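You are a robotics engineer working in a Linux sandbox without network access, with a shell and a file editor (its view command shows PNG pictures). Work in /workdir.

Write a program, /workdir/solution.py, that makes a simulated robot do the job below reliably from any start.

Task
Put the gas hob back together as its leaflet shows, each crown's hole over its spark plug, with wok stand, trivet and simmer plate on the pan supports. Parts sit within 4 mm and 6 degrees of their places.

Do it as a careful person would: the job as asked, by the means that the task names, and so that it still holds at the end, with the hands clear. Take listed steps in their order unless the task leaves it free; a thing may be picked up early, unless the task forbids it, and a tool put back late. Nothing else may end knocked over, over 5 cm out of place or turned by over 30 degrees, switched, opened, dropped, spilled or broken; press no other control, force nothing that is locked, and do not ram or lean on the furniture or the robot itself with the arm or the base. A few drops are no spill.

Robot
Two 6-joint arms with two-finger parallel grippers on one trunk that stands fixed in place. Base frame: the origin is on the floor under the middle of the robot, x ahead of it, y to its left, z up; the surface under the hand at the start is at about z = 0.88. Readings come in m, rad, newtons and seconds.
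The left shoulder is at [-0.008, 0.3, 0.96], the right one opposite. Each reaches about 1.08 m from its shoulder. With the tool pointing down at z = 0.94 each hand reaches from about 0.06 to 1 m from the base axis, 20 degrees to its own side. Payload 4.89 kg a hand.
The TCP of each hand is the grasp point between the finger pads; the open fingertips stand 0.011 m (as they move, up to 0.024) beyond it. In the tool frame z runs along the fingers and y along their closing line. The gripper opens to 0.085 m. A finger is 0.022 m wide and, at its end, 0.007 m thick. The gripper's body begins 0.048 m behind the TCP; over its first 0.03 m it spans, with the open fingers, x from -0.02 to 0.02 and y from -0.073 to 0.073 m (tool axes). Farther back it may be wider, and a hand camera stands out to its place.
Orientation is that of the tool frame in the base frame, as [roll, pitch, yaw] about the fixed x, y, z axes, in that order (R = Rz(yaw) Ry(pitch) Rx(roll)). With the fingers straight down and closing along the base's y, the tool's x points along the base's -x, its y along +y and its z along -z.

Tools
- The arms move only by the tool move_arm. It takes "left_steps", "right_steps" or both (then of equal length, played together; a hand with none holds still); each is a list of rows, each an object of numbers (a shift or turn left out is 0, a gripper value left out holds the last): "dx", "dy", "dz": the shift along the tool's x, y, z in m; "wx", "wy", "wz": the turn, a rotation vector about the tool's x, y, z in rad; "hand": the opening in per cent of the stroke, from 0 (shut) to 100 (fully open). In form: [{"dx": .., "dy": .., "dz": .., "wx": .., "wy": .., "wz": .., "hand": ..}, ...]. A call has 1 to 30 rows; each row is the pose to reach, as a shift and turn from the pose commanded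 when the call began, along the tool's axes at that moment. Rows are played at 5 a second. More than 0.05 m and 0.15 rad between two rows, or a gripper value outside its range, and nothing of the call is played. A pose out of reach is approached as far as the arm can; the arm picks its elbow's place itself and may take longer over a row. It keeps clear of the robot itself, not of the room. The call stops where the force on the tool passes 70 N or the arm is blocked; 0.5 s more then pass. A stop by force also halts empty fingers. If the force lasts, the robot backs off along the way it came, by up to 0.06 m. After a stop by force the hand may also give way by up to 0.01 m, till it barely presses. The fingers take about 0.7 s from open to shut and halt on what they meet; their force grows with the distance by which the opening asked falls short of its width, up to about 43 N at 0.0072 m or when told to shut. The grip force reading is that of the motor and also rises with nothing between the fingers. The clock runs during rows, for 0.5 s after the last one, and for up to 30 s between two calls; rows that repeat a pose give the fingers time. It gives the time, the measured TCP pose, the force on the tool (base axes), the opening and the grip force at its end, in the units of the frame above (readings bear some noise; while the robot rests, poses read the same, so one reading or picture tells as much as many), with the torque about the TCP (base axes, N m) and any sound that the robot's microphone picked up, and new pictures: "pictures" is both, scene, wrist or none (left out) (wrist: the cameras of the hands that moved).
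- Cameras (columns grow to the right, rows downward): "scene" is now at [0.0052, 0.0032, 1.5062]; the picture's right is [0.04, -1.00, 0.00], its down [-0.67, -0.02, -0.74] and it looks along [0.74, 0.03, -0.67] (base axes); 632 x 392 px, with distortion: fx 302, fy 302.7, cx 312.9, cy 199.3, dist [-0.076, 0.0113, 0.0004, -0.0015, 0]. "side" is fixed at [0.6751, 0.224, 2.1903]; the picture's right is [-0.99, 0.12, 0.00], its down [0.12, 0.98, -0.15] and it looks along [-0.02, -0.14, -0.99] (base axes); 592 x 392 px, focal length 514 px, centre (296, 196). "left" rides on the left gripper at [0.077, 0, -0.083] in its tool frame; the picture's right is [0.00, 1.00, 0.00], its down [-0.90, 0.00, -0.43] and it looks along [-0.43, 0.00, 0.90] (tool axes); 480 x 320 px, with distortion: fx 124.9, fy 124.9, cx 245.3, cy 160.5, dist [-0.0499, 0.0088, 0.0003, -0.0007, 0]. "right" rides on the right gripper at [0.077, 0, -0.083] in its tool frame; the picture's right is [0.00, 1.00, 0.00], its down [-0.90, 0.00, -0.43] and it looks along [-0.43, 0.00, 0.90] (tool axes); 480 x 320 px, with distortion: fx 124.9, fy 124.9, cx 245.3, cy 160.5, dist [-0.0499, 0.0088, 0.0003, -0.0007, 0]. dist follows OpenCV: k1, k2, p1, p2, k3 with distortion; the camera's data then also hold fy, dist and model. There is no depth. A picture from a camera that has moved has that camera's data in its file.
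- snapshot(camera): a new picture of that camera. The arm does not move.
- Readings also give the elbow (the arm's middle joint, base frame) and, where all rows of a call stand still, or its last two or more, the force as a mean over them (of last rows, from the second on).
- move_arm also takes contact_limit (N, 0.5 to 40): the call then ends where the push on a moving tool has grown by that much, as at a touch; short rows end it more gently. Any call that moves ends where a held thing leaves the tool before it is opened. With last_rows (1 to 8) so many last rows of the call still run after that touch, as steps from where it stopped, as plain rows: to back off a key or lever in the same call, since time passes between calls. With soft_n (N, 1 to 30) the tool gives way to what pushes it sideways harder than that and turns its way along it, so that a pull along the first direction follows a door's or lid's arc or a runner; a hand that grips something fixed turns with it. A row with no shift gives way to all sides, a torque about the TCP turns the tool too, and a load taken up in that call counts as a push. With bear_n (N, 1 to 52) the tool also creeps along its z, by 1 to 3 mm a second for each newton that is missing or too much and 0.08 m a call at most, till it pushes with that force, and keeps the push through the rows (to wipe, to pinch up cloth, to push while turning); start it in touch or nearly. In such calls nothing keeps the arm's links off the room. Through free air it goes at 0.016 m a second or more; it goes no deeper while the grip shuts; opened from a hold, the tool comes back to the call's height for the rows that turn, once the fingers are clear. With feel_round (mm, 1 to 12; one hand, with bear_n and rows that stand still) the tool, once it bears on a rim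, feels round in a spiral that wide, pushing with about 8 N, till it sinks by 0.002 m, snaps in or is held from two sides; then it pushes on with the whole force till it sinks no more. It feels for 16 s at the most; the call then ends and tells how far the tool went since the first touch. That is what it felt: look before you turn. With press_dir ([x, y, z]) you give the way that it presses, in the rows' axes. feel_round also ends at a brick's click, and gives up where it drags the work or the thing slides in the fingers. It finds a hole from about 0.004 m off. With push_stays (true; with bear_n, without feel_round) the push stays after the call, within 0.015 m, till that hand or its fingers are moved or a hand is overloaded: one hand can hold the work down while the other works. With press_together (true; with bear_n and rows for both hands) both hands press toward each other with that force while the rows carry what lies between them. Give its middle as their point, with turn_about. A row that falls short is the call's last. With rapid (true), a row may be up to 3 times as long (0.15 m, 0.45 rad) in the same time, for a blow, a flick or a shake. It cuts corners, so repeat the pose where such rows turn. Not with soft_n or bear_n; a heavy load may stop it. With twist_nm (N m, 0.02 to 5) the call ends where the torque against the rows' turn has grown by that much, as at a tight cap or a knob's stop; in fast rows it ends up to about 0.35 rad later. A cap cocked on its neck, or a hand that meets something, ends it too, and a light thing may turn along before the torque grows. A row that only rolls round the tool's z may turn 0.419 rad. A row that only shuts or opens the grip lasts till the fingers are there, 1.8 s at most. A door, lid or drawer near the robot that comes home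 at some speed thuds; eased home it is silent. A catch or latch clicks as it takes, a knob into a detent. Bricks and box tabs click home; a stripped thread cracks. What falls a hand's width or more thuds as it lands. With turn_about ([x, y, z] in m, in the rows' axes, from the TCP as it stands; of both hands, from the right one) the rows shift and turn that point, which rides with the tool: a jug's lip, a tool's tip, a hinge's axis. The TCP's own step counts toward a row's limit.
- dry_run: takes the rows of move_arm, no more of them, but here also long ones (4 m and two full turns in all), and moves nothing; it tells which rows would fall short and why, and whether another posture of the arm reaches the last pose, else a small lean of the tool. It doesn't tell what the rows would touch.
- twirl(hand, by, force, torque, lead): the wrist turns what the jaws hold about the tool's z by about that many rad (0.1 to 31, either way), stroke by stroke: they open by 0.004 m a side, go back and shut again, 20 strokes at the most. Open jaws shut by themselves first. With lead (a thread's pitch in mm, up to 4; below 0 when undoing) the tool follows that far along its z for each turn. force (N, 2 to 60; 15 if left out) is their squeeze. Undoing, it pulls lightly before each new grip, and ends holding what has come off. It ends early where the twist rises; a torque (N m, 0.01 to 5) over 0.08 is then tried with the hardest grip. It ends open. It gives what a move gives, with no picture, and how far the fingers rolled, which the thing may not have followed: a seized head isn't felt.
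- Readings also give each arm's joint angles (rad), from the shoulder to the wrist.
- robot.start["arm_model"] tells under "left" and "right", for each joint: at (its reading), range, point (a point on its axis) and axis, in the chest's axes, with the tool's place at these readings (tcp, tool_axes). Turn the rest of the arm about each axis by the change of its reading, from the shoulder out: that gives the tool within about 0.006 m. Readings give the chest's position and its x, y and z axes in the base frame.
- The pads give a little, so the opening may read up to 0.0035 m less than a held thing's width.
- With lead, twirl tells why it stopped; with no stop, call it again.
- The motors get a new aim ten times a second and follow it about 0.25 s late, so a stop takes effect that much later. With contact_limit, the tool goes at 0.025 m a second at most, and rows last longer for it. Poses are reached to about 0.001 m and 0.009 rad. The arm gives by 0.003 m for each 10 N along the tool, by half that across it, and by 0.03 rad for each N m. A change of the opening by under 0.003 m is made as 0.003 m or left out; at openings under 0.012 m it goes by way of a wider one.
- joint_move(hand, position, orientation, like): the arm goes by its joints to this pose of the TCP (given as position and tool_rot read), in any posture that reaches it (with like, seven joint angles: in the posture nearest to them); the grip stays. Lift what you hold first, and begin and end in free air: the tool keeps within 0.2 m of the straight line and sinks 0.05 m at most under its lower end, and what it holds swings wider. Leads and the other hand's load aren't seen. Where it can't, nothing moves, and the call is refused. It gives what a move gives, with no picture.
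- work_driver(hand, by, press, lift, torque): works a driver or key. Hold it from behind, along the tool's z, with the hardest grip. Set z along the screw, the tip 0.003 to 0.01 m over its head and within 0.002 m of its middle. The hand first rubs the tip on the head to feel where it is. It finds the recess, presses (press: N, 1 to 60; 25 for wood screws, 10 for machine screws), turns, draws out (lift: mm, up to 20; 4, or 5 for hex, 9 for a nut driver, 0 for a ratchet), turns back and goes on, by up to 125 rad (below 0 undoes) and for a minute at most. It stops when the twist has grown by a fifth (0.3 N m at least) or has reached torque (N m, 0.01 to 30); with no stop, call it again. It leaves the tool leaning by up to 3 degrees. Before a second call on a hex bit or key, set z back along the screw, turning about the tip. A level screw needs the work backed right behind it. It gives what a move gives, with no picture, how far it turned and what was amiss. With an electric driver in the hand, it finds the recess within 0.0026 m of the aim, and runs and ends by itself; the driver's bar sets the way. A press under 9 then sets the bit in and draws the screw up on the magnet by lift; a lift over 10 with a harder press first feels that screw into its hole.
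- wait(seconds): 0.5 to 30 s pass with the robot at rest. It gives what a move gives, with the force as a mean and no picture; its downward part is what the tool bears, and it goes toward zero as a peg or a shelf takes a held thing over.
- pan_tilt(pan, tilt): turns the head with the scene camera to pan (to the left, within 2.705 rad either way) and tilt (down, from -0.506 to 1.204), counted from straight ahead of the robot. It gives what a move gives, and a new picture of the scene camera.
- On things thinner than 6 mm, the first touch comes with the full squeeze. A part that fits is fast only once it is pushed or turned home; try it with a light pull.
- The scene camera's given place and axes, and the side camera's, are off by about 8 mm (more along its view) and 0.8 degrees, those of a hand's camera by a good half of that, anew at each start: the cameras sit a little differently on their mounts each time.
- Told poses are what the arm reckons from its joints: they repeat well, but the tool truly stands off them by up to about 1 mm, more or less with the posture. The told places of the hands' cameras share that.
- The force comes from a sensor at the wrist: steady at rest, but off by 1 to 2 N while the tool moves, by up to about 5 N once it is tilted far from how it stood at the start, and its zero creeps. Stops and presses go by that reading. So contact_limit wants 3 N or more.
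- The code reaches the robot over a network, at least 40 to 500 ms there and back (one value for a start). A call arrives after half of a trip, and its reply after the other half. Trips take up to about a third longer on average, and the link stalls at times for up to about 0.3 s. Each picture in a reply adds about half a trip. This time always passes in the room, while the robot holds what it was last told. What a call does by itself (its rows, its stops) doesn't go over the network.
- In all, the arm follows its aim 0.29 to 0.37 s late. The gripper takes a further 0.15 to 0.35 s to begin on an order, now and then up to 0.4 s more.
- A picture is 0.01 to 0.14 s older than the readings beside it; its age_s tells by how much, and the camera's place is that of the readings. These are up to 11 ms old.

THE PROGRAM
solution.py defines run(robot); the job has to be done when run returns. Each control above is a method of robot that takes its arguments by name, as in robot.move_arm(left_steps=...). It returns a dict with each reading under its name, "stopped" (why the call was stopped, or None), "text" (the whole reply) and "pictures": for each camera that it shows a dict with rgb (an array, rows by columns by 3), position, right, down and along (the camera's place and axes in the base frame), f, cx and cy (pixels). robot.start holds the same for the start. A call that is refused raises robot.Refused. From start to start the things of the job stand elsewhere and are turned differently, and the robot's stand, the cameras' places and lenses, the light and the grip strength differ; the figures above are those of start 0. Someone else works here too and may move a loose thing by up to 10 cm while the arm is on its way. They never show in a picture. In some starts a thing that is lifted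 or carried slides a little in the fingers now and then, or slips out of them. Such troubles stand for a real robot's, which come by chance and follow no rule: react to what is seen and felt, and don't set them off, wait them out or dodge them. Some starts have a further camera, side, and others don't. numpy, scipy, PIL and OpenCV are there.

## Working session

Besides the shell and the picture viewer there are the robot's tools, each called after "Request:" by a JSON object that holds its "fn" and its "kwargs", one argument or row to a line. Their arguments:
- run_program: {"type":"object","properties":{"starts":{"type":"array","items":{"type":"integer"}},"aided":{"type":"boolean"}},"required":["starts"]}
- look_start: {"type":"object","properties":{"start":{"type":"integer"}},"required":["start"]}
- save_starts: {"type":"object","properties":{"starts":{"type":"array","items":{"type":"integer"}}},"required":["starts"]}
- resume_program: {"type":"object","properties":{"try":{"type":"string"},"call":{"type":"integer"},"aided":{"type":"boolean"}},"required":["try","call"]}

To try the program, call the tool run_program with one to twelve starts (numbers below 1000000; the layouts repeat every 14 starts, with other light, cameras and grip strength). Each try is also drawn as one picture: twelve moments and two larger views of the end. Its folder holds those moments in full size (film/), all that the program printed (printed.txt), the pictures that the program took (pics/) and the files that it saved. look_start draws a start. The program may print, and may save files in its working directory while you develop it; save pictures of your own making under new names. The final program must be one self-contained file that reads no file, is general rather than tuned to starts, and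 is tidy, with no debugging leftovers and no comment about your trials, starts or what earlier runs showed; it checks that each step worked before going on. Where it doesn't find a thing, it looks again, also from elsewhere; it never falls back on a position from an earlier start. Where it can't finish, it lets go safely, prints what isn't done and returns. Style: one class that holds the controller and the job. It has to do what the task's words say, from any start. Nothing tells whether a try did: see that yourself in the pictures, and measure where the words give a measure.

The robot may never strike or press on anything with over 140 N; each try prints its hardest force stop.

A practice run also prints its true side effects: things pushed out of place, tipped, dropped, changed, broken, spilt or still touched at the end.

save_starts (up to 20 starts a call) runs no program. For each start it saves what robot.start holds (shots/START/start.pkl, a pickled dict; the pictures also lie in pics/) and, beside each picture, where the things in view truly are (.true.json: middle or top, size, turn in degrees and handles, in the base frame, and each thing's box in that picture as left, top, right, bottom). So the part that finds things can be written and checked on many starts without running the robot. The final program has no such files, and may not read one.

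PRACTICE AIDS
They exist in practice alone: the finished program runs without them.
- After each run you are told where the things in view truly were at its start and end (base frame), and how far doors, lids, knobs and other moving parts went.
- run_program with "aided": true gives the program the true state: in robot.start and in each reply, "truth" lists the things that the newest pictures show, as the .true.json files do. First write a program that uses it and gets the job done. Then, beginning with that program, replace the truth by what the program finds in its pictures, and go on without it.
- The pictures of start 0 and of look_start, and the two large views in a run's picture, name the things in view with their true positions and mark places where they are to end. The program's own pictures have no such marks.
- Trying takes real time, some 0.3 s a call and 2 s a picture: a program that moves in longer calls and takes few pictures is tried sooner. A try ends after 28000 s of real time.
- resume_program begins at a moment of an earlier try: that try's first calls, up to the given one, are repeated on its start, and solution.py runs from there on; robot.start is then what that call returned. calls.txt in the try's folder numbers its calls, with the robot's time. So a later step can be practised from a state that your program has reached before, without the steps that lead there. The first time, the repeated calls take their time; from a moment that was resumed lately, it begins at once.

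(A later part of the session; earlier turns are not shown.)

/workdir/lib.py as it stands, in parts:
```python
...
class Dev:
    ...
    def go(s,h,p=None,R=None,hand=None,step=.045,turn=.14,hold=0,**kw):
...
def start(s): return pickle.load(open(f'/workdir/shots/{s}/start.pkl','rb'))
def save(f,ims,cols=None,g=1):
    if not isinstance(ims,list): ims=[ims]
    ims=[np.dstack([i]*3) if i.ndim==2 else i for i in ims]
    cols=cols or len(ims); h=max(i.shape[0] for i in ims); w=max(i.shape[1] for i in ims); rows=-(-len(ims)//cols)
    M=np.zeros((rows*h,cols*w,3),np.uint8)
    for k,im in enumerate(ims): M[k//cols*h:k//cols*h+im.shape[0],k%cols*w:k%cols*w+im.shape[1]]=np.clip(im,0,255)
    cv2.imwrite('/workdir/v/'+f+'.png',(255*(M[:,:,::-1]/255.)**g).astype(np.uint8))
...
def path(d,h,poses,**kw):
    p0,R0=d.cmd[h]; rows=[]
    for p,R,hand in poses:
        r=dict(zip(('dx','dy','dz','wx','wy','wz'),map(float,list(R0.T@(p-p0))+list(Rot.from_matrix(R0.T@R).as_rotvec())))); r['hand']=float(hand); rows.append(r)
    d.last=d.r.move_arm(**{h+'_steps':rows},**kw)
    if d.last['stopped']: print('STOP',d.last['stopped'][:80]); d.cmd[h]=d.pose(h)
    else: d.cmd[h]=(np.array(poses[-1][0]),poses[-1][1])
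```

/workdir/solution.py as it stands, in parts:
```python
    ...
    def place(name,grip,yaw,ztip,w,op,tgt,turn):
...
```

```bash
cd /workdir
python - <<'E'
from lib import *
ims=[]
for s in (2,9,12,6):
    S=start(s); print(s,S['left_position'],S['right_position'],S['right_tool_rot'],S['head pan, tilt'],list(S['pictures']))
    for c in ('scene','right','left'): ims.append(cv2.resize(S['pictures'][c]['rgb'],(420,270),interpolation=cv2.INTER_AREA))
save('a',ims,3,.8)
print([k for k in S]); print({k:v for k,v in S['pictures']['right'].items() if k!='rgb'})
E
```

```text
2 [0.4697, 0.3063, 1.269] [0.3747, -0.1018, 1.2662] [3.141, 0.0, 3.14] [0.332, 0.75] ['scene', 'right', 'left', 'side']
9 [0.386, -0.0404, 1.2159] [0.3378, -0.4471, 1.2527] [-3.141, 0.0, 3.142] [-0.368, 0.75] ['scene', 'right', 'left', 'side']
12 [0.3854, -0.042, 1.2777] [0.2726, -0.3875, 1.2452] [3.142, -0.002, 3.14] [-0.45, 0.731] ['scene', 'right', 'left', 'side']
6 [0.4209, 0.2195, 1.2806] [0.355, -0.1558, 1.299] [3.139, 0.0, -3.142] [0.162, 0.702] ['scene', 'right', 'left', 'side']
['stopped', 'text', 'time', 'left_position', 'left_tool_rot', 'left_ft_force', 'left_ft_torque', 'left_grip_width', 'left_finger_force', 'left_joint angles', 'left_elbow', 'right_position', 'right_tool_rot', 'right_ft_force', 'right_ft_torque', 'right_grip_width', 'right_finger_force', 'right_joint angles', 'right_elbow', 'chest position', 'chest axes', 'head pan, tilt', 'pictures', 'arm_model']
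{'position': array([ 0.2771, -0.1552,  1.3828]), 'right': array([-1.3e-03,  1.0e+00,  9.0e-04]), 'down': array([9.033e-01, 7.000e-04, 4.292e-01]), 'along': array([ 0.4292,  0.0014, -0.9033]), 'f': 124.9, 'cx': 245.3, 'cy': 160.5, 'fy': 124.9, 'dist': array([-0.0499,  0.0088,  0.0003, -0.0007,  0.    ]), 'model': 'radial', 'age_s': 0.03}
```

View /workdir/v/a.png

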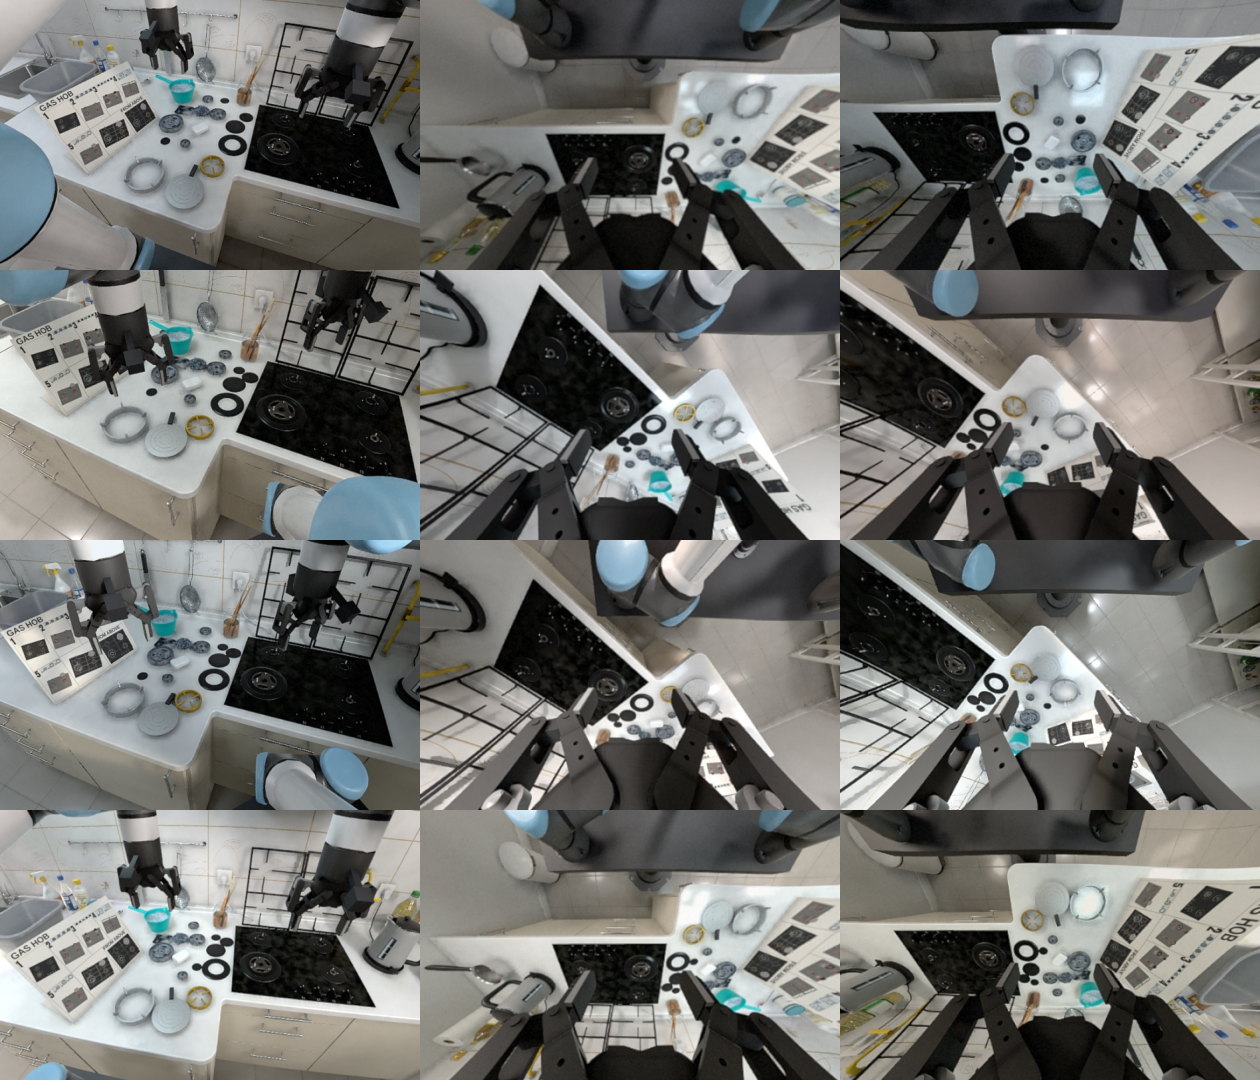

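```bash
mkdir -p /workdir/src && cd /workdir/src && cat > a_head.py <<'E'
"""Puts the gas hob back together: crowns, caps, pan supports, then the accessories.

Places are given in the hob's frame: the origin is on the counter under the middle of the
glass, x points to the back, y to the left and z up. Lengths are in m, angles in rad.
"""
from types import SimpleNamespace as Record

import cv2
import numpy as np
from scipy.ndimage import gaussian_filter1d, map_coordinates
from scipy.optimize import least_squares
from scipy.spatial.transform import Rotation

DEG = np.pi / 180
UP = np.array([0., 0., 1.])
HANDS = ('right', 'left')

# The robot.
COUNTER = .88
STROKE = .085
CAMERA_AT = np.array([.077, 0, -.083])
CAMERA_AXES = Rotation.from_matrix([[0, -.9027, -.4303], [1, 0, 0], [0, -.4303, .9027]]).as_matrix()
PARK = {'right': (.35, -.6, 1.12), 'left': (.35, .62, 1.3)}

# The hob.
GLASS = np.array([.232, .288, .005])


def rot(vector):
    return cv2.Rodrigues(np.array(vector, float))[0]


def rotvec(matrix):
    return Rotation.from_matrix(matrix).as_rotvec()


def spin(angle):
    return rot([0, 0, angle])


def toward(angle):
    """Level unit vectors at the given angles."""
    return np.stack([np.cos(angle), np.sin(angle), np.zeros_like(angle)], -1)


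def wrap(angle, period=2 * np.pi):
    return (angle + period / 2) % period - period / 2


def at(point, z):
    return np.array([point[0], point[1], z])


def apart(a, b):
    """The level distance between two points."""
    return np.linalg.norm((np.asarray(a) - b)[..., :2], axis=-1)


def down(heading, lean=0.):
    """Tool axes with the fingers down, leaning toward the heading that the camera faces."""
    return spin(heading) @ rot([0, -lean, 0]) @ np.diag([-1., 1., -1.])


def tip_length(width):
    """How far the fingertips stand beyond the TCP at this opening."""
    return np.sqrt(.0571 ** 2 - (width / 2 - .005) ** 2) - .0325


def hand_boxes(width):
    """Low and high corners of the hand's left half in tool axes: pad, link, knuckle, body."""
    half, tip = width / 2, tip_length(width)
    return np.array([[(-.011, half, tip - .038), (.011, half + .007, tip)],
                     [(-.014, half - .004, tip - .058), (.014, half + .024, tip - .034)],
                     [(-.02, .01, -.1), (.02, .058 + .35 * half, tip - .056)],
                     [(-.037, 0, -.24), (.037, .04, -.058)]])


E
cat > b_motion.py <<'E'
class HobJob:
    """The controller and the job. A step that fails raises RuntimeError and is tried again."""

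    def __init__(self, robot):
        self.robot = robot
        self.reply = robot.start
        chest, axes = np.array(self.reply['chest position']), np.array(self.reply['chest axes']).T
        self.arms = {}
        for hand in HANDS:
            model, used = robot.start['arm_model'][hand], [0, 1, 3, 4, 5, 6]
            self.arms[hand] = Record(
                home=np.array(model['at'])[used], limits=np.array(model['range'])[used],
                points=np.array(model['point'])[used] @ axes.T + chest,
                axes=np.array(model['axis'])[used] @ axes.T,
                tcp=axes @ model['tcp'] + chest, tool=axes @ np.array(model['tool_axes']).T,
                origin=COUNTER * UP, yaw=0., mount=np.zeros(6), calibrated=False, parked=False,
                aim=None)

    # ------------------------------------------------------------------ kinematics

    def to_base(self, hand, p, R):
        arm = self.arms[hand]
        return arm.origin + spin(arm.yaw) @ p, spin(arm.yaw) @ R

    def to_hob(self, hand, p, R):
        arm = self.arms[hand]
        return (np.asarray(p) - arm.origin) @ spin(arm.yaw), spin(-arm.yaw) @ R

    def base_pose(self, hand):
        return (np.array(self.reply[hand + '_position'], float),
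                Rotation.from_euler('xyz', self.reply[hand + '_tool_rot']).as_matrix())

    def pose(self, hand):
        return self.to_hob(hand, *self.base_pose(hand))

    def width(self, hand):
        return self.reply[hand + '_grip_width']

    def force(self, hand):
        return np.array(self.reply[hand + '_ft_force']) @ spin(self.arms[hand].yaw)

    def joints(self, hand):
        return np.array(self.reply[hand + '_joint angles'])[[0, 1, 3, 4, 5, 6]]

    def chain(self, hand, q):
        """The tool's pose and the joints' points and axes at these angles, in the base frame."""
        arm = self.arms[hand]
        t, R, points, axes = np.zeros(3), np.eye(3), [], []
        for point, axis, turn in zip(arm.points, arm.axes, q - arm.home):
            points.append(R @ point + t)
            axes.append(R @ axis)
            step = rot(axis * turn)
            t, R = t + R @ (point - step @ point), R @ step
        return R @ arm.tcp + t, R @ arm.tool, np.array(points), np.array(axes)

    def solve(self, hand, p, R, margin=0.):
        """Joint angles for a pose in the arm's usual posture, or None if it is out of reach."""
        arm = self.arms[hand]
        p, R = self.to_base(hand, p, R)
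        q = arm.home.copy()
        low, high = arm.limits.T.copy()
        low[[2, 4]] = .15 + margin, .15
        for _ in range(40):
            t, tool, points, axes = self.chain(hand, q)
            error = np.r_[p - t, .3 * np.cross(tool[:, 2], R[:, 2])]
            if np.linalg.norm(error) < 5e-4:
                roll = np.arctan2(np.cross(tool[:, 0], R[:, 0]) @ axes[5], tool[:, 0] @ R[:, 0])
                q[5] = wrap(q[5] + roll)
                return q if abs(q[5]) < high[5] - .03 - margin / 2 else None
            swing = axes[:5] - np.outer(axes[:5] @ tool[:, 2], tool[:, 2])
            J = np.hstack([np.cross(axes[:5], t - points[:5]), .3 * swing])
            step = np.linalg.solve(J @ J.T + 1e-4 * np.eye(5), J @ error)
            q[:5] = np.clip(q[:5] + step / max(1, abs(step).max() / .5), low[:5], high[:5])
        return None

    # ------------------------------------------------------------------ motion

    def play(self, hand, poses, width=None, pressing=False, **options):
        """Runs the tool through the poses and tells why it stopped early, if it did.

        Rows count from the measured pose, or while pressing from the pose last aimed at.
        """
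        arm = self.arms[hand]
        arm.parked = False
        p0, R0 = arm.aim if pressing else self.pose(hand)
        rows = []
        for p, R in poses:
            numbers = np.r_[(p - p0) @ R0, rotvec(R0.T @ R)].tolist()
            rows.append(dict(zip(('dx', 'dy', 'dz', 'wx', 'wy', 'wz'), numbers)))
            if width is not None:
                rows[-1]['hand'] = float(np.clip(100 * width / STROKE, 0, 100))
        self.reply = self.robot.move_arm(**{hand + '_steps': rows}, **options)
        arm.aim = self.pose(hand) if self.reply['stopped'] else poses[-1]
        return self.reply['stopped']

    def move(self, hand, p, R=None, width=None, step=.04, turn=.12, pressing=False, **options):
        """Moves in a straight line, turning the way round that the wrist allows."""
        p0, R0 = self.arms[hand].aim if pressing else self.pose(hand)
        R = R0 if R is None else R
        q0, q1 = self.joints(hand), self.solve(hand, p, R)
        if q1 is None:
            raise RuntimeError(f'a pose is out of reach of the {hand} arm')
        shares = np.linspace(0, 1, 13)
        turns = [self.to_hob(hand, *self.chain(hand, q0 + s * (q1 - q0))[:2])[1] for s in shares]
        if abs(q1 - q0).max() < 1:
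            turns = [R0 @ rot(s * rotvec(R0.T @ R)) for s in shares]
        turns[0], turns[-1] = R0, R
        swings = [rotvec(a.T @ b) for a, b in zip(turns, turns[1:])]
        count = int(max(np.linalg.norm(p - p0) / step, 12 * np.linalg.norm(swings, axis=1).max() / turn)) + 1
        poses = []
        for s in np.arange(1, count + 1) / count:
            k = min(int(12 * s), 11)
            poses.append((p0 + s * (p - p0), turns[k] @ rot((12 * s - k) * swings[k])))
        pieces = np.array_split(np.arange(count), 1 + (count - 1) // 22)
        for k, piece in enumerate(pieces):
            rows = [poses[i] for i in piece]
            if k < len(pieces) - 1:
                settings = {key: options[key] for key in options if key != 'pictures'}
            else:
                rows, settings = rows + [poses[-1]] * (2 if 'pictures' in options else 1), options
            stopped = self.play(hand, rows, width, pressing or k > 0, **settings)
            if stopped and 'contact_limit' in options and 'changed by' in stopped:
                return True
            if stopped:
                raise RuntimeError(stopped)
        return False

    def touch(self, hand, p, limit=4, step=.002):
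        """Moves slowly toward p and tells whether something was met on the way."""
        return self.move(hand, p, step=step, contact_limit=limit)

    def rise(self, hand, z, step=.04):
        p, R = self.pose(hand)
        if p[2] < z:
            self.move(hand, at(p, z), R, step=step)

    def grip(self, hand, width):
        """Drives the fingers to an opening and gives the opening that they reach."""
        self.play(hand, [self.arms[hand].aim] * 4, width, pressing=True)
        return self.width(hand)

    def park(self, hand):
        if not self.arms[hand].parked:
            p, R = self.to_hob(hand, PARK[hand], down(0))
            self.move(hand, p, R)
            self.arms[hand].parked = True

E
cat > c_camera.py <<'E'
    # ------------------------------------------------------------------ cameras

    def view(self, name):
        """The named camera's picture in the last reply, with what is needed to measure in it."""
        picture = self.reply['pictures'][name]
        rgb = np.asarray(picture['rgb'], np.float32)
        view = Record(
            rgb=rgb, gray=rgb.mean(2), hand=name if name in HANDS else None,
            focal=np.array([picture['f'], picture.get('fy', picture['f'])]),
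            centre=np.array([picture['cx'], picture['cy']]) - .5,
            lens=np.array(picture.get('dist', np.zeros(5)), float), free=np.ones(rgb.shape[:2], np.float32))
        if view.hand:
            view.pose = self.base_pose(name)
            view.free = self.past_the_hand(view, self.width(name))
        else:
            axes = np.column_stack([picture[key] for key in ('right', 'down', 'along')])
            view.pose = np.array(picture['position'], float), Rotation.from_matrix(axes).as_matrix()
        return view

    def past_the_hand(self, view, width):
        """1 for the pixels of a hand camera that do not show the hand itself, else 0."""
        rows, columns = view.gray.shape
        pixels = np.dstack(np.meshgrid(np.arange(1.5, columns, 4), np.arange(1.5, rows, 4)))
        flat = cv2.undistortPoints(((pixels - view.centre) / view.focal).reshape(-1, 1, 2), np.eye(3), view.lens)
        rays = np.c_[flat[:, 0], np.ones(len(flat))] @ CAMERA_AXES.T
        rays[:, 1] = abs(rays[:, 1]) + 1e-9
        free = np.ones(len(rays), bool)
        for low, high in hand_boxes(width):
            a, b = (low - .005 - CAMERA_AT) / rays, (high + .005 - CAMERA_AT) / rays
            enter, leave = np.minimum(a, b).max(1), np.maximum(a, b).min(1)
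            free &= (enter > leave) | (leave < 0)
        free = cv2.resize(free.reshape(pixels.shape[:2]).astype(np.float32), (columns, rows))
        return cv2.erode((free > .99).astype(np.float32), np.ones((5, 5)))

    def look(self, hand, p, R, width=None):
        self.move(hand, p, R, width, pictures='wrist')
        return self.view(hand)

    def camera(self, view):
        """Where the camera of a view was, and its axes."""
        p, R = self.to_hob(view.hand or 'right', *view.pose)
        if view.hand:
            mount = self.arms[view.hand].mount
            p, R = p + R @ (CAMERA_AT + mount[:3]), R @ CAMERA_AXES @ rot(mount[3:])
        return p, R

    def project(self, view, points):
        p, R = self.camera(view)
        seen = (points - p) @ R
        depth = np.maximum(seen[..., 2], 1e-3)
        x, y = seen[..., 0] / depth, seen[..., 1] / depth
        r, (k1, k2, p1, p2, k3) = x * x + y * y, view.lens
        gain = 1 + r * (k1 + r * (k2 + r * k3))
        pixels = np.stack([x * gain + 2 * p1 * x * y + p2 * (r + 2 * x * x),
                           y * gain + 2 * p2 * x * y + p1 * (r + 2 * y * y)], -1) * view.focal + view.centre
        pixels[r > 6] = -99
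        return pixels

    def sample(self, view, points, image=None):
        """What a view shows at a table of points; NaN where it does not show them."""
        pixels = self.project(view, points).astype(np.float32)
        values = cv2.remap(view.gray if image is None else image, pixels, None, cv2.INTER_LINEAR)
        values[cv2.remap(view.free, pixels, None, cv2.INTER_LINEAR) < .99] = np.nan
        return values

    @staticmethod
    def grid(low, high, pitch, z):
        x, y = np.meshgrid(*(np.arange(a, b + pitch / 2, pitch) for a, b in zip(low, high)), indexing='ij')
        return np.dstack([x, y, np.full_like(x, z)])

    @staticmethod
    def blend(layers, share=.5):
        """The quantile over the layers of those that hold a value at a place."""
        ranked = np.sort(layers, axis=0)
        count = np.isfinite(ranked).sum(0)
        rank = np.round(share * np.maximum(count - 1, 0)).astype(int)
        return np.take_along_axis(ranked, rank[None], 0)[0]

    def edges(self, view, points, outward, reach):
        """The strongest dark-to-light edge within reach (pixels) of each point of an outline.

        Gives its pixel, the outward direction in the picture, and whether there is one.
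        """
        pixels = self.project(view, points)
        along = self.project(view, points + 1e-3 * np.cross(UP, outward)) - pixels
        across = along[:, ::-1] * [-1, 1] / (np.linalg.norm(along, axis=1)[:, None] + 1e-9)
        across *= np.sign((across * (self.project(view, points + 1e-3 * outward) - pixels)).sum(1))[:, None]
        shifts = np.arange(-reach - 2, reach + 2.1, .25)
        line = (pixels[:, None] + across[:, None] * shifts[:, None]).transpose(2, 0, 1)[::-1]
        slope = 4 * gaussian_filter1d(map_coordinates(view.gray, line, order=1), 2.5, order=1)
        peak, row = slope[:, 8:-8].argmax(1) + 8, np.arange(len(points))
        a, b, c = slope[row, peak - 1], slope[row, peak], slope[row, peak + 1]
        found = (b >= np.maximum(a, c)) & (b > 10) & (map_coordinates(view.free, line, order=1).min(1) > .99)
        shift = shifts[peak] + .125 * (a - c) / np.minimum(a - 2 * b + c, -1e-6)
        return pixels + across * shift[:, None], across, found

    # ------------------------------------------------------------------ the hob's frame

    def spot_hob(self, views):
        """Sets both arms' frames roughly, from the dark rectangle of the glass."""
        for arm in self.arms.values():
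            arm.origin, arm.yaw = COUNTER * UP, 0.
        table = self.grid((-1.3, -1.3), (1.3, 1.3), .01, GLASS[2])
        light = self.blend([self.sample(v, table) / np.percentile(v.gray, 85) for v in views])
        dark = np.nan_to_num(np.clip((.35 - light) / .15, -1, 1))
        stamp, best = self.grid((-.42, -.42), (.42, .42), .01, 0), (-np.inf,)
        for yaw in np.arange(-90, 90, 1.5) * DEG:
            outside = (abs(stamp @ spin(yaw)) - GLASS)[..., :2].max(2)
            inner, border = outside < 0, abs(outside - .02) < .02
            rim = abs(outside + .02) < .02
            kernel = (inner / inner.sum() + rim / rim.sum()) / 2 - border / border.sum()
            score = cv2.filter2D(dark.astype(np.float32), -1, kernel)
            best = max(best, (score.max(), yaw, tuple(table.reshape(-1, 3)[score.argmax()])))
        score, yaw, middle = best
        if toward(yaw) @ middle < 0:
            yaw += np.pi
        for arm in self.arms.values():
            arm.origin, arm.yaw = at(middle, COUNTER), yaw
        return score > 1

    def find_hob(self):
        views = [self.view(name) for name in ('scene', *HANDS)]
        for pan in (-.5, 0, -1, .5, None):
            if self.spot_hob(views):
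                return
            if pan is not None:
                self.reply = self.robot.pan_tilt(pan=pan, tilt=.7)
                views.append(self.view('scene'))
        raise RuntimeError('the hob is not in sight')

    def fit_glass(self, hand, views):
        """Fits the camera's mount and the arm's frame to the glass's edges; gives the misfit."""
        arm = self.arms[hand]
        run = np.linspace(-.96, .96, 50)[:, None]
        outward = np.repeat(toward(np.arange(4) * np.pi / 2), 50, 0)
        outline = (outward + np.tile(run, (4, 1)) * np.cross(UP, outward)) * GLASS

        def settle(x):
            arm.mount, arm.origin, arm.yaw = x[:6], at(x[6:8], arm.origin[2]), x[8]

        def silhouette(view):
            behind = ((outline - self.camera(view)[0]) * outward).sum(1) > 0
            return outline + np.outer(behind, GLASS[2] * UP)

        def misfit(x):
            settle(x)
            parts = [((self.project(view, points) - pixels) * across).sum(1) - x[9]
                     for view, points, pixels, across in marks]
            return np.concatenate(parts + [x[:6] * 30])

        x = np.r_[arm.mount, arm.origin[:2], arm.yaw, 0]
        for reach in (16, 8, 3, 2):
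            marks = []
            for view in views:
                points = silhouette(view)
                pixels, across, found = self.edges(view, points, outward, reach)
                marks.append((view, points[found], pixels[found], across[found]))
            fit = least_squares(misfit, x, loss='cauchy', f_scale=reach / 6, x_scale='jac')
            x = fit.x
            settle(x)
        return np.median(abs(fit.fun)) if len(fit.fun) > 40 * len(views) else np.inf

    def calibrate(self, hand):
        """Feels the height of the glass and looks at its front left corner from all sides."""
        arm = self.arms[hand]
        corner = GLASS * [-1, 1, 0]
        spot = corner + [.04, -.04, 0]
        self.move(hand, at(spot, .2), down(0), STROKE)
        self.move(hand, at(spot, .045), down(0), 0)
        if not self.touch(hand, at(spot, .015)):
            raise RuntimeError('the glass is not where it was seen')
        arm.origin = arm.origin + UP * (self.pose(hand)[0][2] - tip_length(0) - GLASS[2])
        self.rise(hand, .1)
        views = []
        for x, y, z, heading, lean in CALIBRATION:
            R = down(heading * DEG, lean * DEG)
            p = corner + [x, y, z] - R @ CAMERA_AT
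            if self.solve(hand, p, R, .1) is not None:
                views.append(self.look(hand, p, R, STROKE))
        if self.fit_glass(hand, views) > .4:
            raise RuntimeError('the edges of the glass are not clear')
        arm.calibrated = True

E
python - <<'E'
s=open('a_head.py').read()
s=s.replace("""GLASS = np.array([.232, .288, .005])
""","""GLASS = np.array([.232, .288, .005])
CALIBRATION = ((.03, -.02, .17, -150, 0), (.08, .0, .26, -90, 0), (.0, -.06, .17, -45, 15),
               (.0, -.04, .17, 0, 0), (.15, -.15, .3, 0, -20), (.03, -.08, .24, 45, 15),
               (.07, -.04, .17, 90, 0), (.1, -.03, .22, 135, -10))
""")
open('a_head.py','w').write(s)
E
cd /workdir && cat > build.py <<'E'
import glob
s=''.join(open(f).read() for f in sorted(glob.glob('/workdir/src/?_*.py')))
open('/workdir/hob.py','w').write(s)
E
python build.py && cat > t1.py <<'E'
import hob,lib,time,numpy as np
from types import SimpleNamespace as NS
np.set_printoptions(precision=3,suppress=True,linewidth=150)
ims=[]
for s in range(14):
    J=hob.HobJob(NS(start=lib.start(s))); t=time.time(); V=[J.view(n) for n in ('scene','right','left')]; ok=J.spot_hob(V); a=J.arms['right']; R,tt=lib.toK(s)
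    print(s,ok,(a.origin-tt)@R-[.7305,-.39,0],np.degrees(a.yaw),round(time.time()-t,1),end=' | ')
    if s in(0,9): ims+=[V[1].rgb*(.5+.5*V[1].free[...,None])]
    print(J.solve('right',*J.pose('right'))-J.joints('right'))
for f in ('runs/024_start0/e_ring.pkl','runs/028_start0/up.pkl','runs/023_start0/w_end.pkl','runs/030_start0/acc3.pkl'):
    p=lib.Pic(f); h='left' if 'w_end' in f else 'right'; J.reply={k[2:]:v for k,v in p.d.items() if k[:2]=='r_'}; J.reply['pictures']={h:p.d}; v=J.view(h); ims.append(v.rgb*(.6+.4*v.free[...,None])+(1-v.free[...,None])*[40,0,0])
lib.save('a',ims,3,.7)
E
python t1.py
```

```text
0 True [0.01 0.01 0.88] 0.0 0.5 | [ 0.    -0.     0.001  0.     0.001 -0.002]
1 True [ 0.01 -0.01  0.88] -1.5000000000000002 0.5 | [-0.     0.    -0.     0.001 -0.     0.   ]
2 True [0.01 0.   0.88] 0.0 0.4 | [-0.     0.001  0.     0.001 -0.    -0.001]
3 True [0.01 0.   0.88] 0.0 0.4 | [ 0.    -0.001  0.    -0.    -0.001 -0.001]
4 True [-0.    0.    0.88] 0.0 0.4 | [ 0.001  0.    -0.    -0.001 -0.     0.   ]
5 True [-0.    0.    0.88] 0.0 0.4 | [ 0.001 -0.    -0.001 -0.    -0.     0.001]
6 True [-0.    0.01  0.88] 0.0 0.4 | [ 0.    -0.001  0.001  0.001 -0.001  0.   ]
7 True [0.01 0.   0.88] 0.0 0.4 | [ 0.     0.001  0.001  0.001 -0.001  0.   ]
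8 True [-0.    0.01  0.88] 0.0 0.4 | [ 0.001 -0.001  0.001  0.001  0.001  0.001]
9 True [ 0.012 -0.008  0.88 ] -43.5 0.4 | [ 0.    -0.001  0.     0.001 -0.    -0.   ]
10 True [0.01 0.   0.88] 0.0 0.4 | [-0.001  0.001 -0.001 -0.    -0.    -0.001]
11 True [-0.    0.    0.88] 1.5000000000000002 0.4 | [ 0.001  0.001 -0.001 -0.    -0.001  0.001]
12 True [-0.009 -0.001  0.88 ] -45.0 0.4 | [ 0.001 -0.    -0.     0.     0.     0.001]
13 True [-0.   -0.01  0.88] 0.0 0.4 | [ 0.     0.    -0.    -0.    -0.    -0.001]
```

View /workdir/v/a.png

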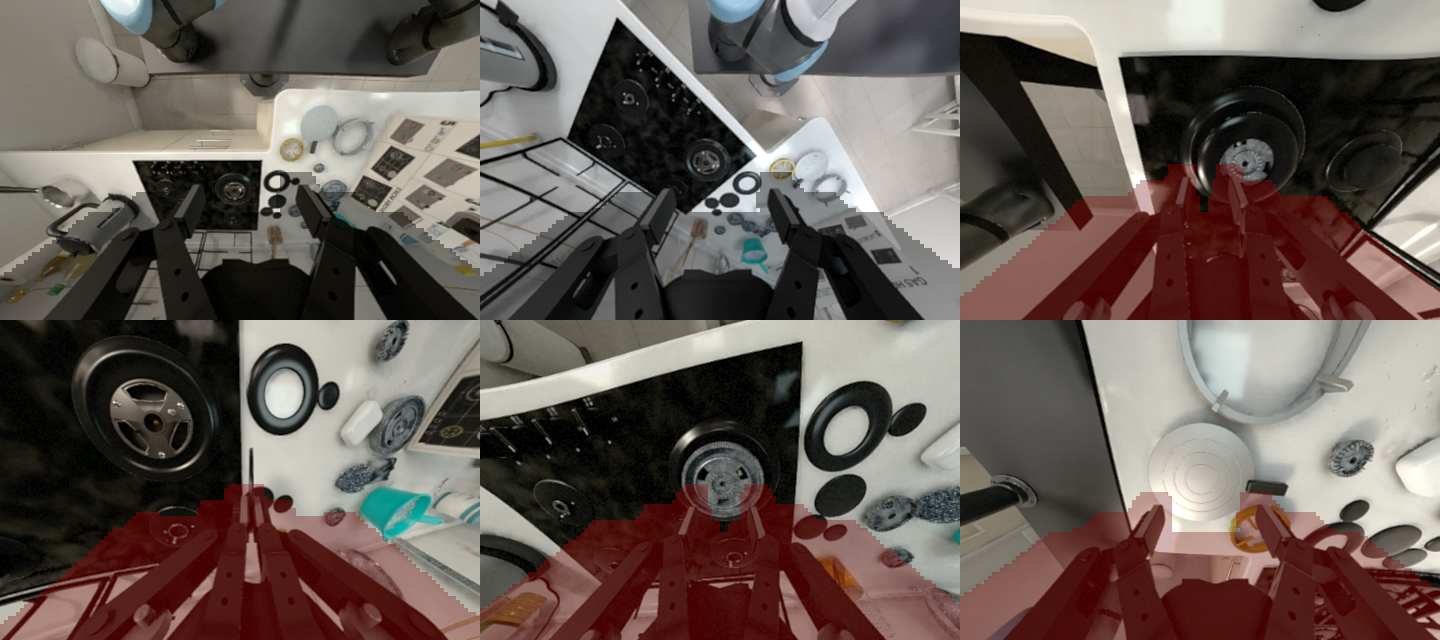

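```bash
cd /workdir
python - <<'E'
s=open('src/a_head.py').read()
s=s.replace("[(-.02, .01, -.1), (.02, .058 + .35 * half, tip - .056)]","[(-.02, .7 * half, -.1), (.02, .058 + .35 * half, tip - .06)]").replace("[(-.037, 0, -.24), (.037, .04, -.058)]","[(-.035, 0, -.24), (.035, .04, -.062)]").replace("[(-.014, half - .004, tip - .058), (.014, half + .024, tip - .034)]","[(-.014, half - .002, tip - .062), (.014, half + .024, tip - .036)]")
s=s.replace("""(.1, -.03, .22, 135, -10))
""","""(.1, -.03, .22, 135, -10))
SURVEY = ((-.32, .33, -90, -15), (-.3, .55, -90, -15), (-.2, .45, 0, 0), (-.1, .55, -90, -15),
          (-.1, .33, -90, -15), (.08, .3, -90, -15), (.08, .45, 0, 15), (.1, .58, -90, -15))
""")
open('src/a_head.py','w').write(s)
s=open('src/c_camera.py').read()
s=s.replace("low - .005 - CAMERA_AT) / rays, (high + .005","low - .004 - CAMERA_AT) / rays, (high + .004").replace("return cv2.erode((free > .99).astype(np.float32), np.ones((5, 5)))","return (free > .99).astype(np.float32)")
s=s.replace("""        arm.calibrated = True
""","""        arm.calibrated = True
        return views
""")
open('src/c_camera.py','w').write(s)
E
python build.py; cat > dev.py <<'E'
import sys; sys.path.insert(0,'/workdir')
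import pickle, numpy as np, copy, hob
from hob import *
np.set_printoptions(precision=4,suppress=True,linewidth=170)
def pack(v):
    d=dict(vars(v)); d['rgb']=v.rgb.astype(np.uint8); d['free']=v.free>0; d.pop('gray'); return d
def unpack(d):
    v=Record(**d); v.rgb=v.rgb.astype(np.float32); v.gray=v.rgb.mean(2); v.free=v.free.astype(np.float32); return v
def load(run):
    import glob,lib
    f=glob.glob(f'/workdir/runs/{run:03d}_*')[0]; D=pickle.load(open(f+'/data.pkl','rb')); J=hob.HobJob(Record(start=lib.start(0))); J.arms=D['arms']; J.start=int(f.split('start')[-1])
    J.V={k:unpack(v) for k,v in D['views'].items()}; return J
def truthH(J,t,hand='right'):
    return J.to_hob(hand,np.array(t['centre'],float),np.eye(3))[0],np.radians(t.get('yaw',0))-J.arms[hand].yaw
E
cat > solution.py <<'E'
import sys,os; sys.path.insert(0,'/workdir')
from dev import *
class D(HobJob):
    V={}; T={}; tag='x'
    def view(s,name):
        v=super().view(name); v.truth={t['name']:t for t in s.reply['truth']}; s.T.update(v.truth); s.V[f'{s.tag}{len(s.V):03d}']=pack(v); return v
    def fit_glass(s,h,V):
        e=super().fit_glass(h,V); a=s.arms[h]; print(h,len(V),round(e,3),a.origin,np.degrees(a.yaw).round(2),a.mount); return e
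def run(robot):
    J=D(robot)
    try:
        J.tag='start'; J.find_hob(); J.park('left'); J.tag='calr'; J.calibrate('right'); J.tag='sur'; J.rise('right',.3); todo=list(SURVEY)
        names=[n for n in J.T if any(k in n for k in('crown','cap','ring','trivet','stand','simmer'))]
        for h in HANDS:
            if h=='left':
                if not todo and not names: break
                J.park('right'); J.tag='calL'; J.move(h,[-.25,.35,.3],down(0)); J.calibrate('left'); J.rise(h,.3)
            J.tag='sur'
            for st in list(todo):
                p,R=np.array([*st[:2],.3]),down(st[2]*DEG,st[3]*DEG)
                if J.solve(h,p,R,.1) is not None: J.look(h,p,R,STROKE); todo.remove(st)
            J.move(h,[-.1,.4,.25],down(0))
            for n in list(names):
                c=truthH(J,J.T[n],h)[0]; top=2*c[2]; a=(-30 if c[1]<.53 and c[0]>0 else 0)*DEG; R=down(a); hgt=max(.13,1.9*max(J.T[n]['size'][:2])/2*1.15+.02)
                if c[1]>.6: R=down(60*DEG)
                p=at(c,top+hgt)-R@CAMERA_AT; p2=at(c,top+.05)
                if c[0]>.08 or 'crown' in n and c[0]>0 or c[1]>.6: p=p2+[0,0,.02]-R@[.03,0,0]*0
                if J.solve(h,p,R,.1) is None or J.solve(h,p2,R,.1) is None: continue
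                J.move(h,at(p,.14),R); J.tag=n+'_'; J.look(h,p,R); J.look(h,p2-[0,0,.015],R); J.rise(h,.14); names.remove(n); J.move(h,at((p+[-.1,.4,0])/2,.15),R)
            J.move(h,[-.1,.3,.2],down(0))
            if h=='right':
                for n,b in dict(wok=(-.0751,.1633),medium=(.1258,.1505),large=(.1236,-.162),small=(-.077,-.1625)).items():
                    J.tag='b'+n; R=down(-140*DEG if b[0]>0 else 0)
                    if J.solve(h,at(b,.15)-R@CAMERA_AT,R,.1) is None: R=down(140*DEG)
                    J.look(h,at(b,.15)-R@CAMERA_AT,R)
                J.tag='sup'
                for y in(.11,-.17):
                    R=down(0,76*DEG)@spin(-np.pi/2); J.move(h,[0,y,.3],down(0,40*DEG)@spin(-np.pi/2)); J.look(h,np.array([.16,y,.36]),R); J.look(h,np.array([.27,y,.41]),R,.04); J.move(h,[.1,y,.36],R)
        J.park('right'); J.park('left'); J.tag='scene'; J.reply=robot.pan_tilt(pan=float(np.arctan2(*J.to_base('right',np.array([-.1,.4,0]),np.eye(3))[0][1::-1])),tilt=.75); J.view('scene')
        print('left over',todo,names)
    finally:
        pickle.dump(dict(arms=J.arms,views=J.V),open('data.pkl','wb'))
E
```

```text
(no output)
```

Request:
{"fn": "run_program", "kwargs": {
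  "starts": [9,2],
  "aided": true
}}

```text
start 9: the program crashed; ended at 237 s after 96 calls; force stops 0; side effects: none; picture: runs/032_start9/film.png
truly, at the start (base frame, m): medium burner crown middle [0.898, -0.476, 0.889], turned 47.0 degrees; medium burner cap middle [0.705, -0.51, 0.882], turned -135.0 degrees; wok burner crown middle [0.849, -0.167, 0.891], turned -136.0 degrees; wok centre cap middle [0.764, -0.09, 0.882], turned 25.0 degrees; wok burner ring middle [0.592, -0.348, 0.883], turned -135.0 degrees; large burner crown middle [0.809, -0.392, 0.889], turned 158.0 degrees; large burner cap middle [0.689, -0.425, 0.882], turned -135.0 degrees; small burner crown middle [0.658, -0.219, 0.89], turned -43.0 degrees; small burner cap middle [0.769, -0.488, 0.882], turned -135.0 degrees; left pan support middle [0.709, -0.821, 1.077], turned -134.0 degrees; right pan support middle [0.51, -1.019, 1.078], turned -135.0 degrees; wok stand middle [0.622, 0.031, 0.901], turned -136.0 degrees; brass trivet middle [0.518, -0.21, 0.888], turned -139.0 degrees; simmer plate middle [0.519, -0.093, 0.89], turned 108.0 degrees; medium burner knob middle [0.278, -0.547, 0.896], turned to 0.0 degrees (shut 0.0, open 270.0); hood fan switch middle [0.38, -0.558, 1.609], slid to 0.0 (shut 0.0, open 0.028)
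truly, at the end (base frame, m): medium burner crown middle [0.898, -0.476, 0.889], turned 47.0 degrees; medium burner cap middle [0.705, -0.51, 0.882], turned -135.0 degrees; wok burner crown middle [0.849, -0.167, 0.891], turned -136.0 degrees; wok centre cap middle [0.764, -0.09, 0.882], turned 25.0 degrees; wok burner ring middle [0.592, -0.348, 0.883], turned -135.0 degrees; large burner crown middle [0.809, -0.392, 0.889], turned 158.0 degrees; large burner cap middle [0.689, -0.425, 0.882], turned -135.0 degrees; small burner crown middle [0.658, -0.219, 0.89], turned -43.0 degrees; small burner cap middle [0.769, -0.488, 0.882], turned -135.0 degrees; left pan support middle [0.709, -0.821, 1.077], turned -134.0 degrees; right pan support middle [0.51, -1.019, 1.078], turned -135.0 degrees; wok stand middle [0.622, 0.031, 0.901], turned -136.0 degrees; brass trivet middle [0.518, -0.21, 0.888], turned -139.0 degrees; simmer plate middle [0.519, -0.093, 0.89], turned 108.0 degrees; medium burner knob middle [0.278, -0.547, 0.896], turned to 0.0 degrees (shut 0.0, open 270.0); wok burner knob middle [0.236, -0.589, 0.896], turned to 0.0 degrees (shut 0.0, open 270.0)
truly, parts that move: medium burner knob turns from 0 (shut) to 270 (open) degrees: 0 at the start, 0 to 0 on the way, 0 at the end; hood fan switch slides from 0 (shut) to 28 (open) mm: 0 at the start, 0 to 0 on the way, 0 at the end; wok burner knob turns from 0 (shut) to 270 (open) degrees: 0 at the start, 0 to 0 on the way, 0 at the end; top pan unit pan drawer slides from 0 (shut) to 475 (open) mm: 0 at the start, 0 to 0 on the way, 0 at the end; kettle switch turns from 0 (shut) to 14 (open) degrees: 0 at the start, 0 to 0 on the way, 0 at the end; large burner knob turns from 0 (shut) to 270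 (open) degrees: 0 at the start, 0 to 0 on the way, 0 at the end; small burner knob turns from 0 (shut) to 270 (open) degrees: 0 at the start, 0 to 0 on the way, 0 at the end; kettle lid turns from 0 (shut) to 82 (open) degrees: -0 at the start, -0 to -0 on the way, -0 at the end
right 7 0.089 [ 0.4183 -0.6862  0.8808] -44.92 [ 0.0014  0.0038  0.0071 -0.0086  0.0006  0.0076]
Traceback (most recent call last):
  File "solution.py", line 17, in run
    J.park('right'); J.tag='calL'; J.move(h,[-.25,.35,.3],down(0)); J.calibrate('left'); J.rise(h,.3)
                                   ~~~~~~^^^^^^^^^^^^^^^^^^^^^^^^^
  File "/workdir/hob.py", line 184, in move
    raise RuntimeError(f'a pose is out of reach of the {hand} arm')
RuntimeError: a pose is out of reach of the left arm

start 2: the program ran to its end; ended at 265 s after 107 calls; force stops 0; side effects: none; picture: runs/032_start2/film.png
truly, at the start (base frame, m): medium burner crown middle [0.91, 0.338, 0.889], turned -175.0 degrees; medium burner cap middle [0.827, 0.098, 0.882], turned -94.0 degrees; wok burner crown middle [0.65, 0.443, 0.891], turned -89.0 degrees; wok centre cap middle [0.54, 0.42, 0.882], turned 8.0 degrees; wok burner ring middle [0.615, 0.122, 0.883], turned -90.0 degrees; large burner crown middle [0.795, 0.243, 0.889], turned -153.0 degrees; large burner cap middle [0.738, 0.137, 0.882], turned -90.0 degrees; small burner crown middle [0.546, 0.322, 0.89], turned -12.0 degrees; small burner cap middle [0.938, 0.244, 0.882], turned -148.0 degrees; left pan support middle [1.031, -0.13, 1.077], turned -89.0 degrees; right pan support middle [1.031, -0.411, 1.078], turned -90.0 degrees; wok stand middle [0.346, 0.406, 0.901], turned -80.0 degrees; brass trivet middle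 [0.47, 0.172, 0.888], turned -106.0 degrees; simmer plate middle [0.347, 0.233, 0.89], turned 135.0 degrees; soap bar middle [0.66, 0.293, 0.893], turned -36.0 degrees; medium burner knob middle [0.533, -0.24, 0.896], turned to 0.0 degrees (shut 0.0, open 270.0)
truly, at the end (base frame, m): medium burner crown middle [0.91, 0.338, 0.889], turned -175.0 degrees; medium burner cap middle [0.827, 0.098, 0.882], turned -94.0 degrees; wok burner crown middle [0.65, 0.443, 0.891], turned -89.0 degrees; wok centre cap middle [0.54, 0.42, 0.882], turned 8.0 degrees; wok burner ring middle [0.588, 0.138, 0.883], turned -79.0 degrees; large burner crown middle [0.795, 0.243, 0.889], turned -153.0 degrees; large burner cap middle [0.738, 0.137, 0.882], turned -90.0 degrees; small burner crown middle [0.546, 0.322, 0.89], turned -12.0 degrees; small burner cap middle [0.938, 0.244, 0.882], turned -148.0 degrees; left pan support middle [1.031, -0.13, 1.077], turned -89.0 degrees; right pan support middle [1.031, -0.411, 1.078], turned -90.0 degrees; wok stand middle [0.346, 0.406, 0.901], turned -80.0 degrees; brass trivet middle [0.47, 0.172, 0.888], turned -106.0 degrees; simmer plate middle [0.347, 0.233, 0.89], turned 135.0 degrees; large burner knob middle [0.533, -0.42, 0.896], turned to 0.0 degrees (shut 0.0, open 270.0); hob leaflet middle [0.498, 0.667, 1.014], turned -14.0 degrees
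truly, parts that move: medium burner knob turns from 0 (shut) to 270 (open) degrees: 0 at the start, 0 to 0 on the way, 0 at the end; wok burner knob turns from 0 (shut) to 270 (open) degrees: 0 at the start, 0 to 0 on the way, 0 at the end; top pan unit pan drawer slides from 0 (shut) to 475 (open) mm: 0 at the start, 0 to 0 on the way, 0 at the end; kettle switch turns from 0 (shut) to 14 (open) degrees: 0 at the start, 0 to 0 on the way, 0 at the end; large burner knob turns from 0 (shut) to 270 (open) degrees: 0 at the start, 0 to 0 on the way, 0 at the end; small burner knob turns from 0 (shut) to 270 (open) degrees: 0 at the start, 0 to 0 on the way, 0 at the end; gas cock turns from 90 (shut) to 0 (open) degrees: 90 at the start, 90 to 90 on the way, 90 at the end
right 7 0.097 [ 0.7308 -0.2404  0.8802] 0.05 [ 0.005  -0.0012 -0.0037  0.0112  0.0095  0.0008]
left 7 0.099 [ 0.7322 -0.2393  0.8809] 0.24 [-0.0025  0.0009  0.0013 -0.0056 -0.0021 -0.0041]
left over [(0.08, 0.3, -90, -15), (0.1, 0.58, -90, -15)] ['small burner cap']
```

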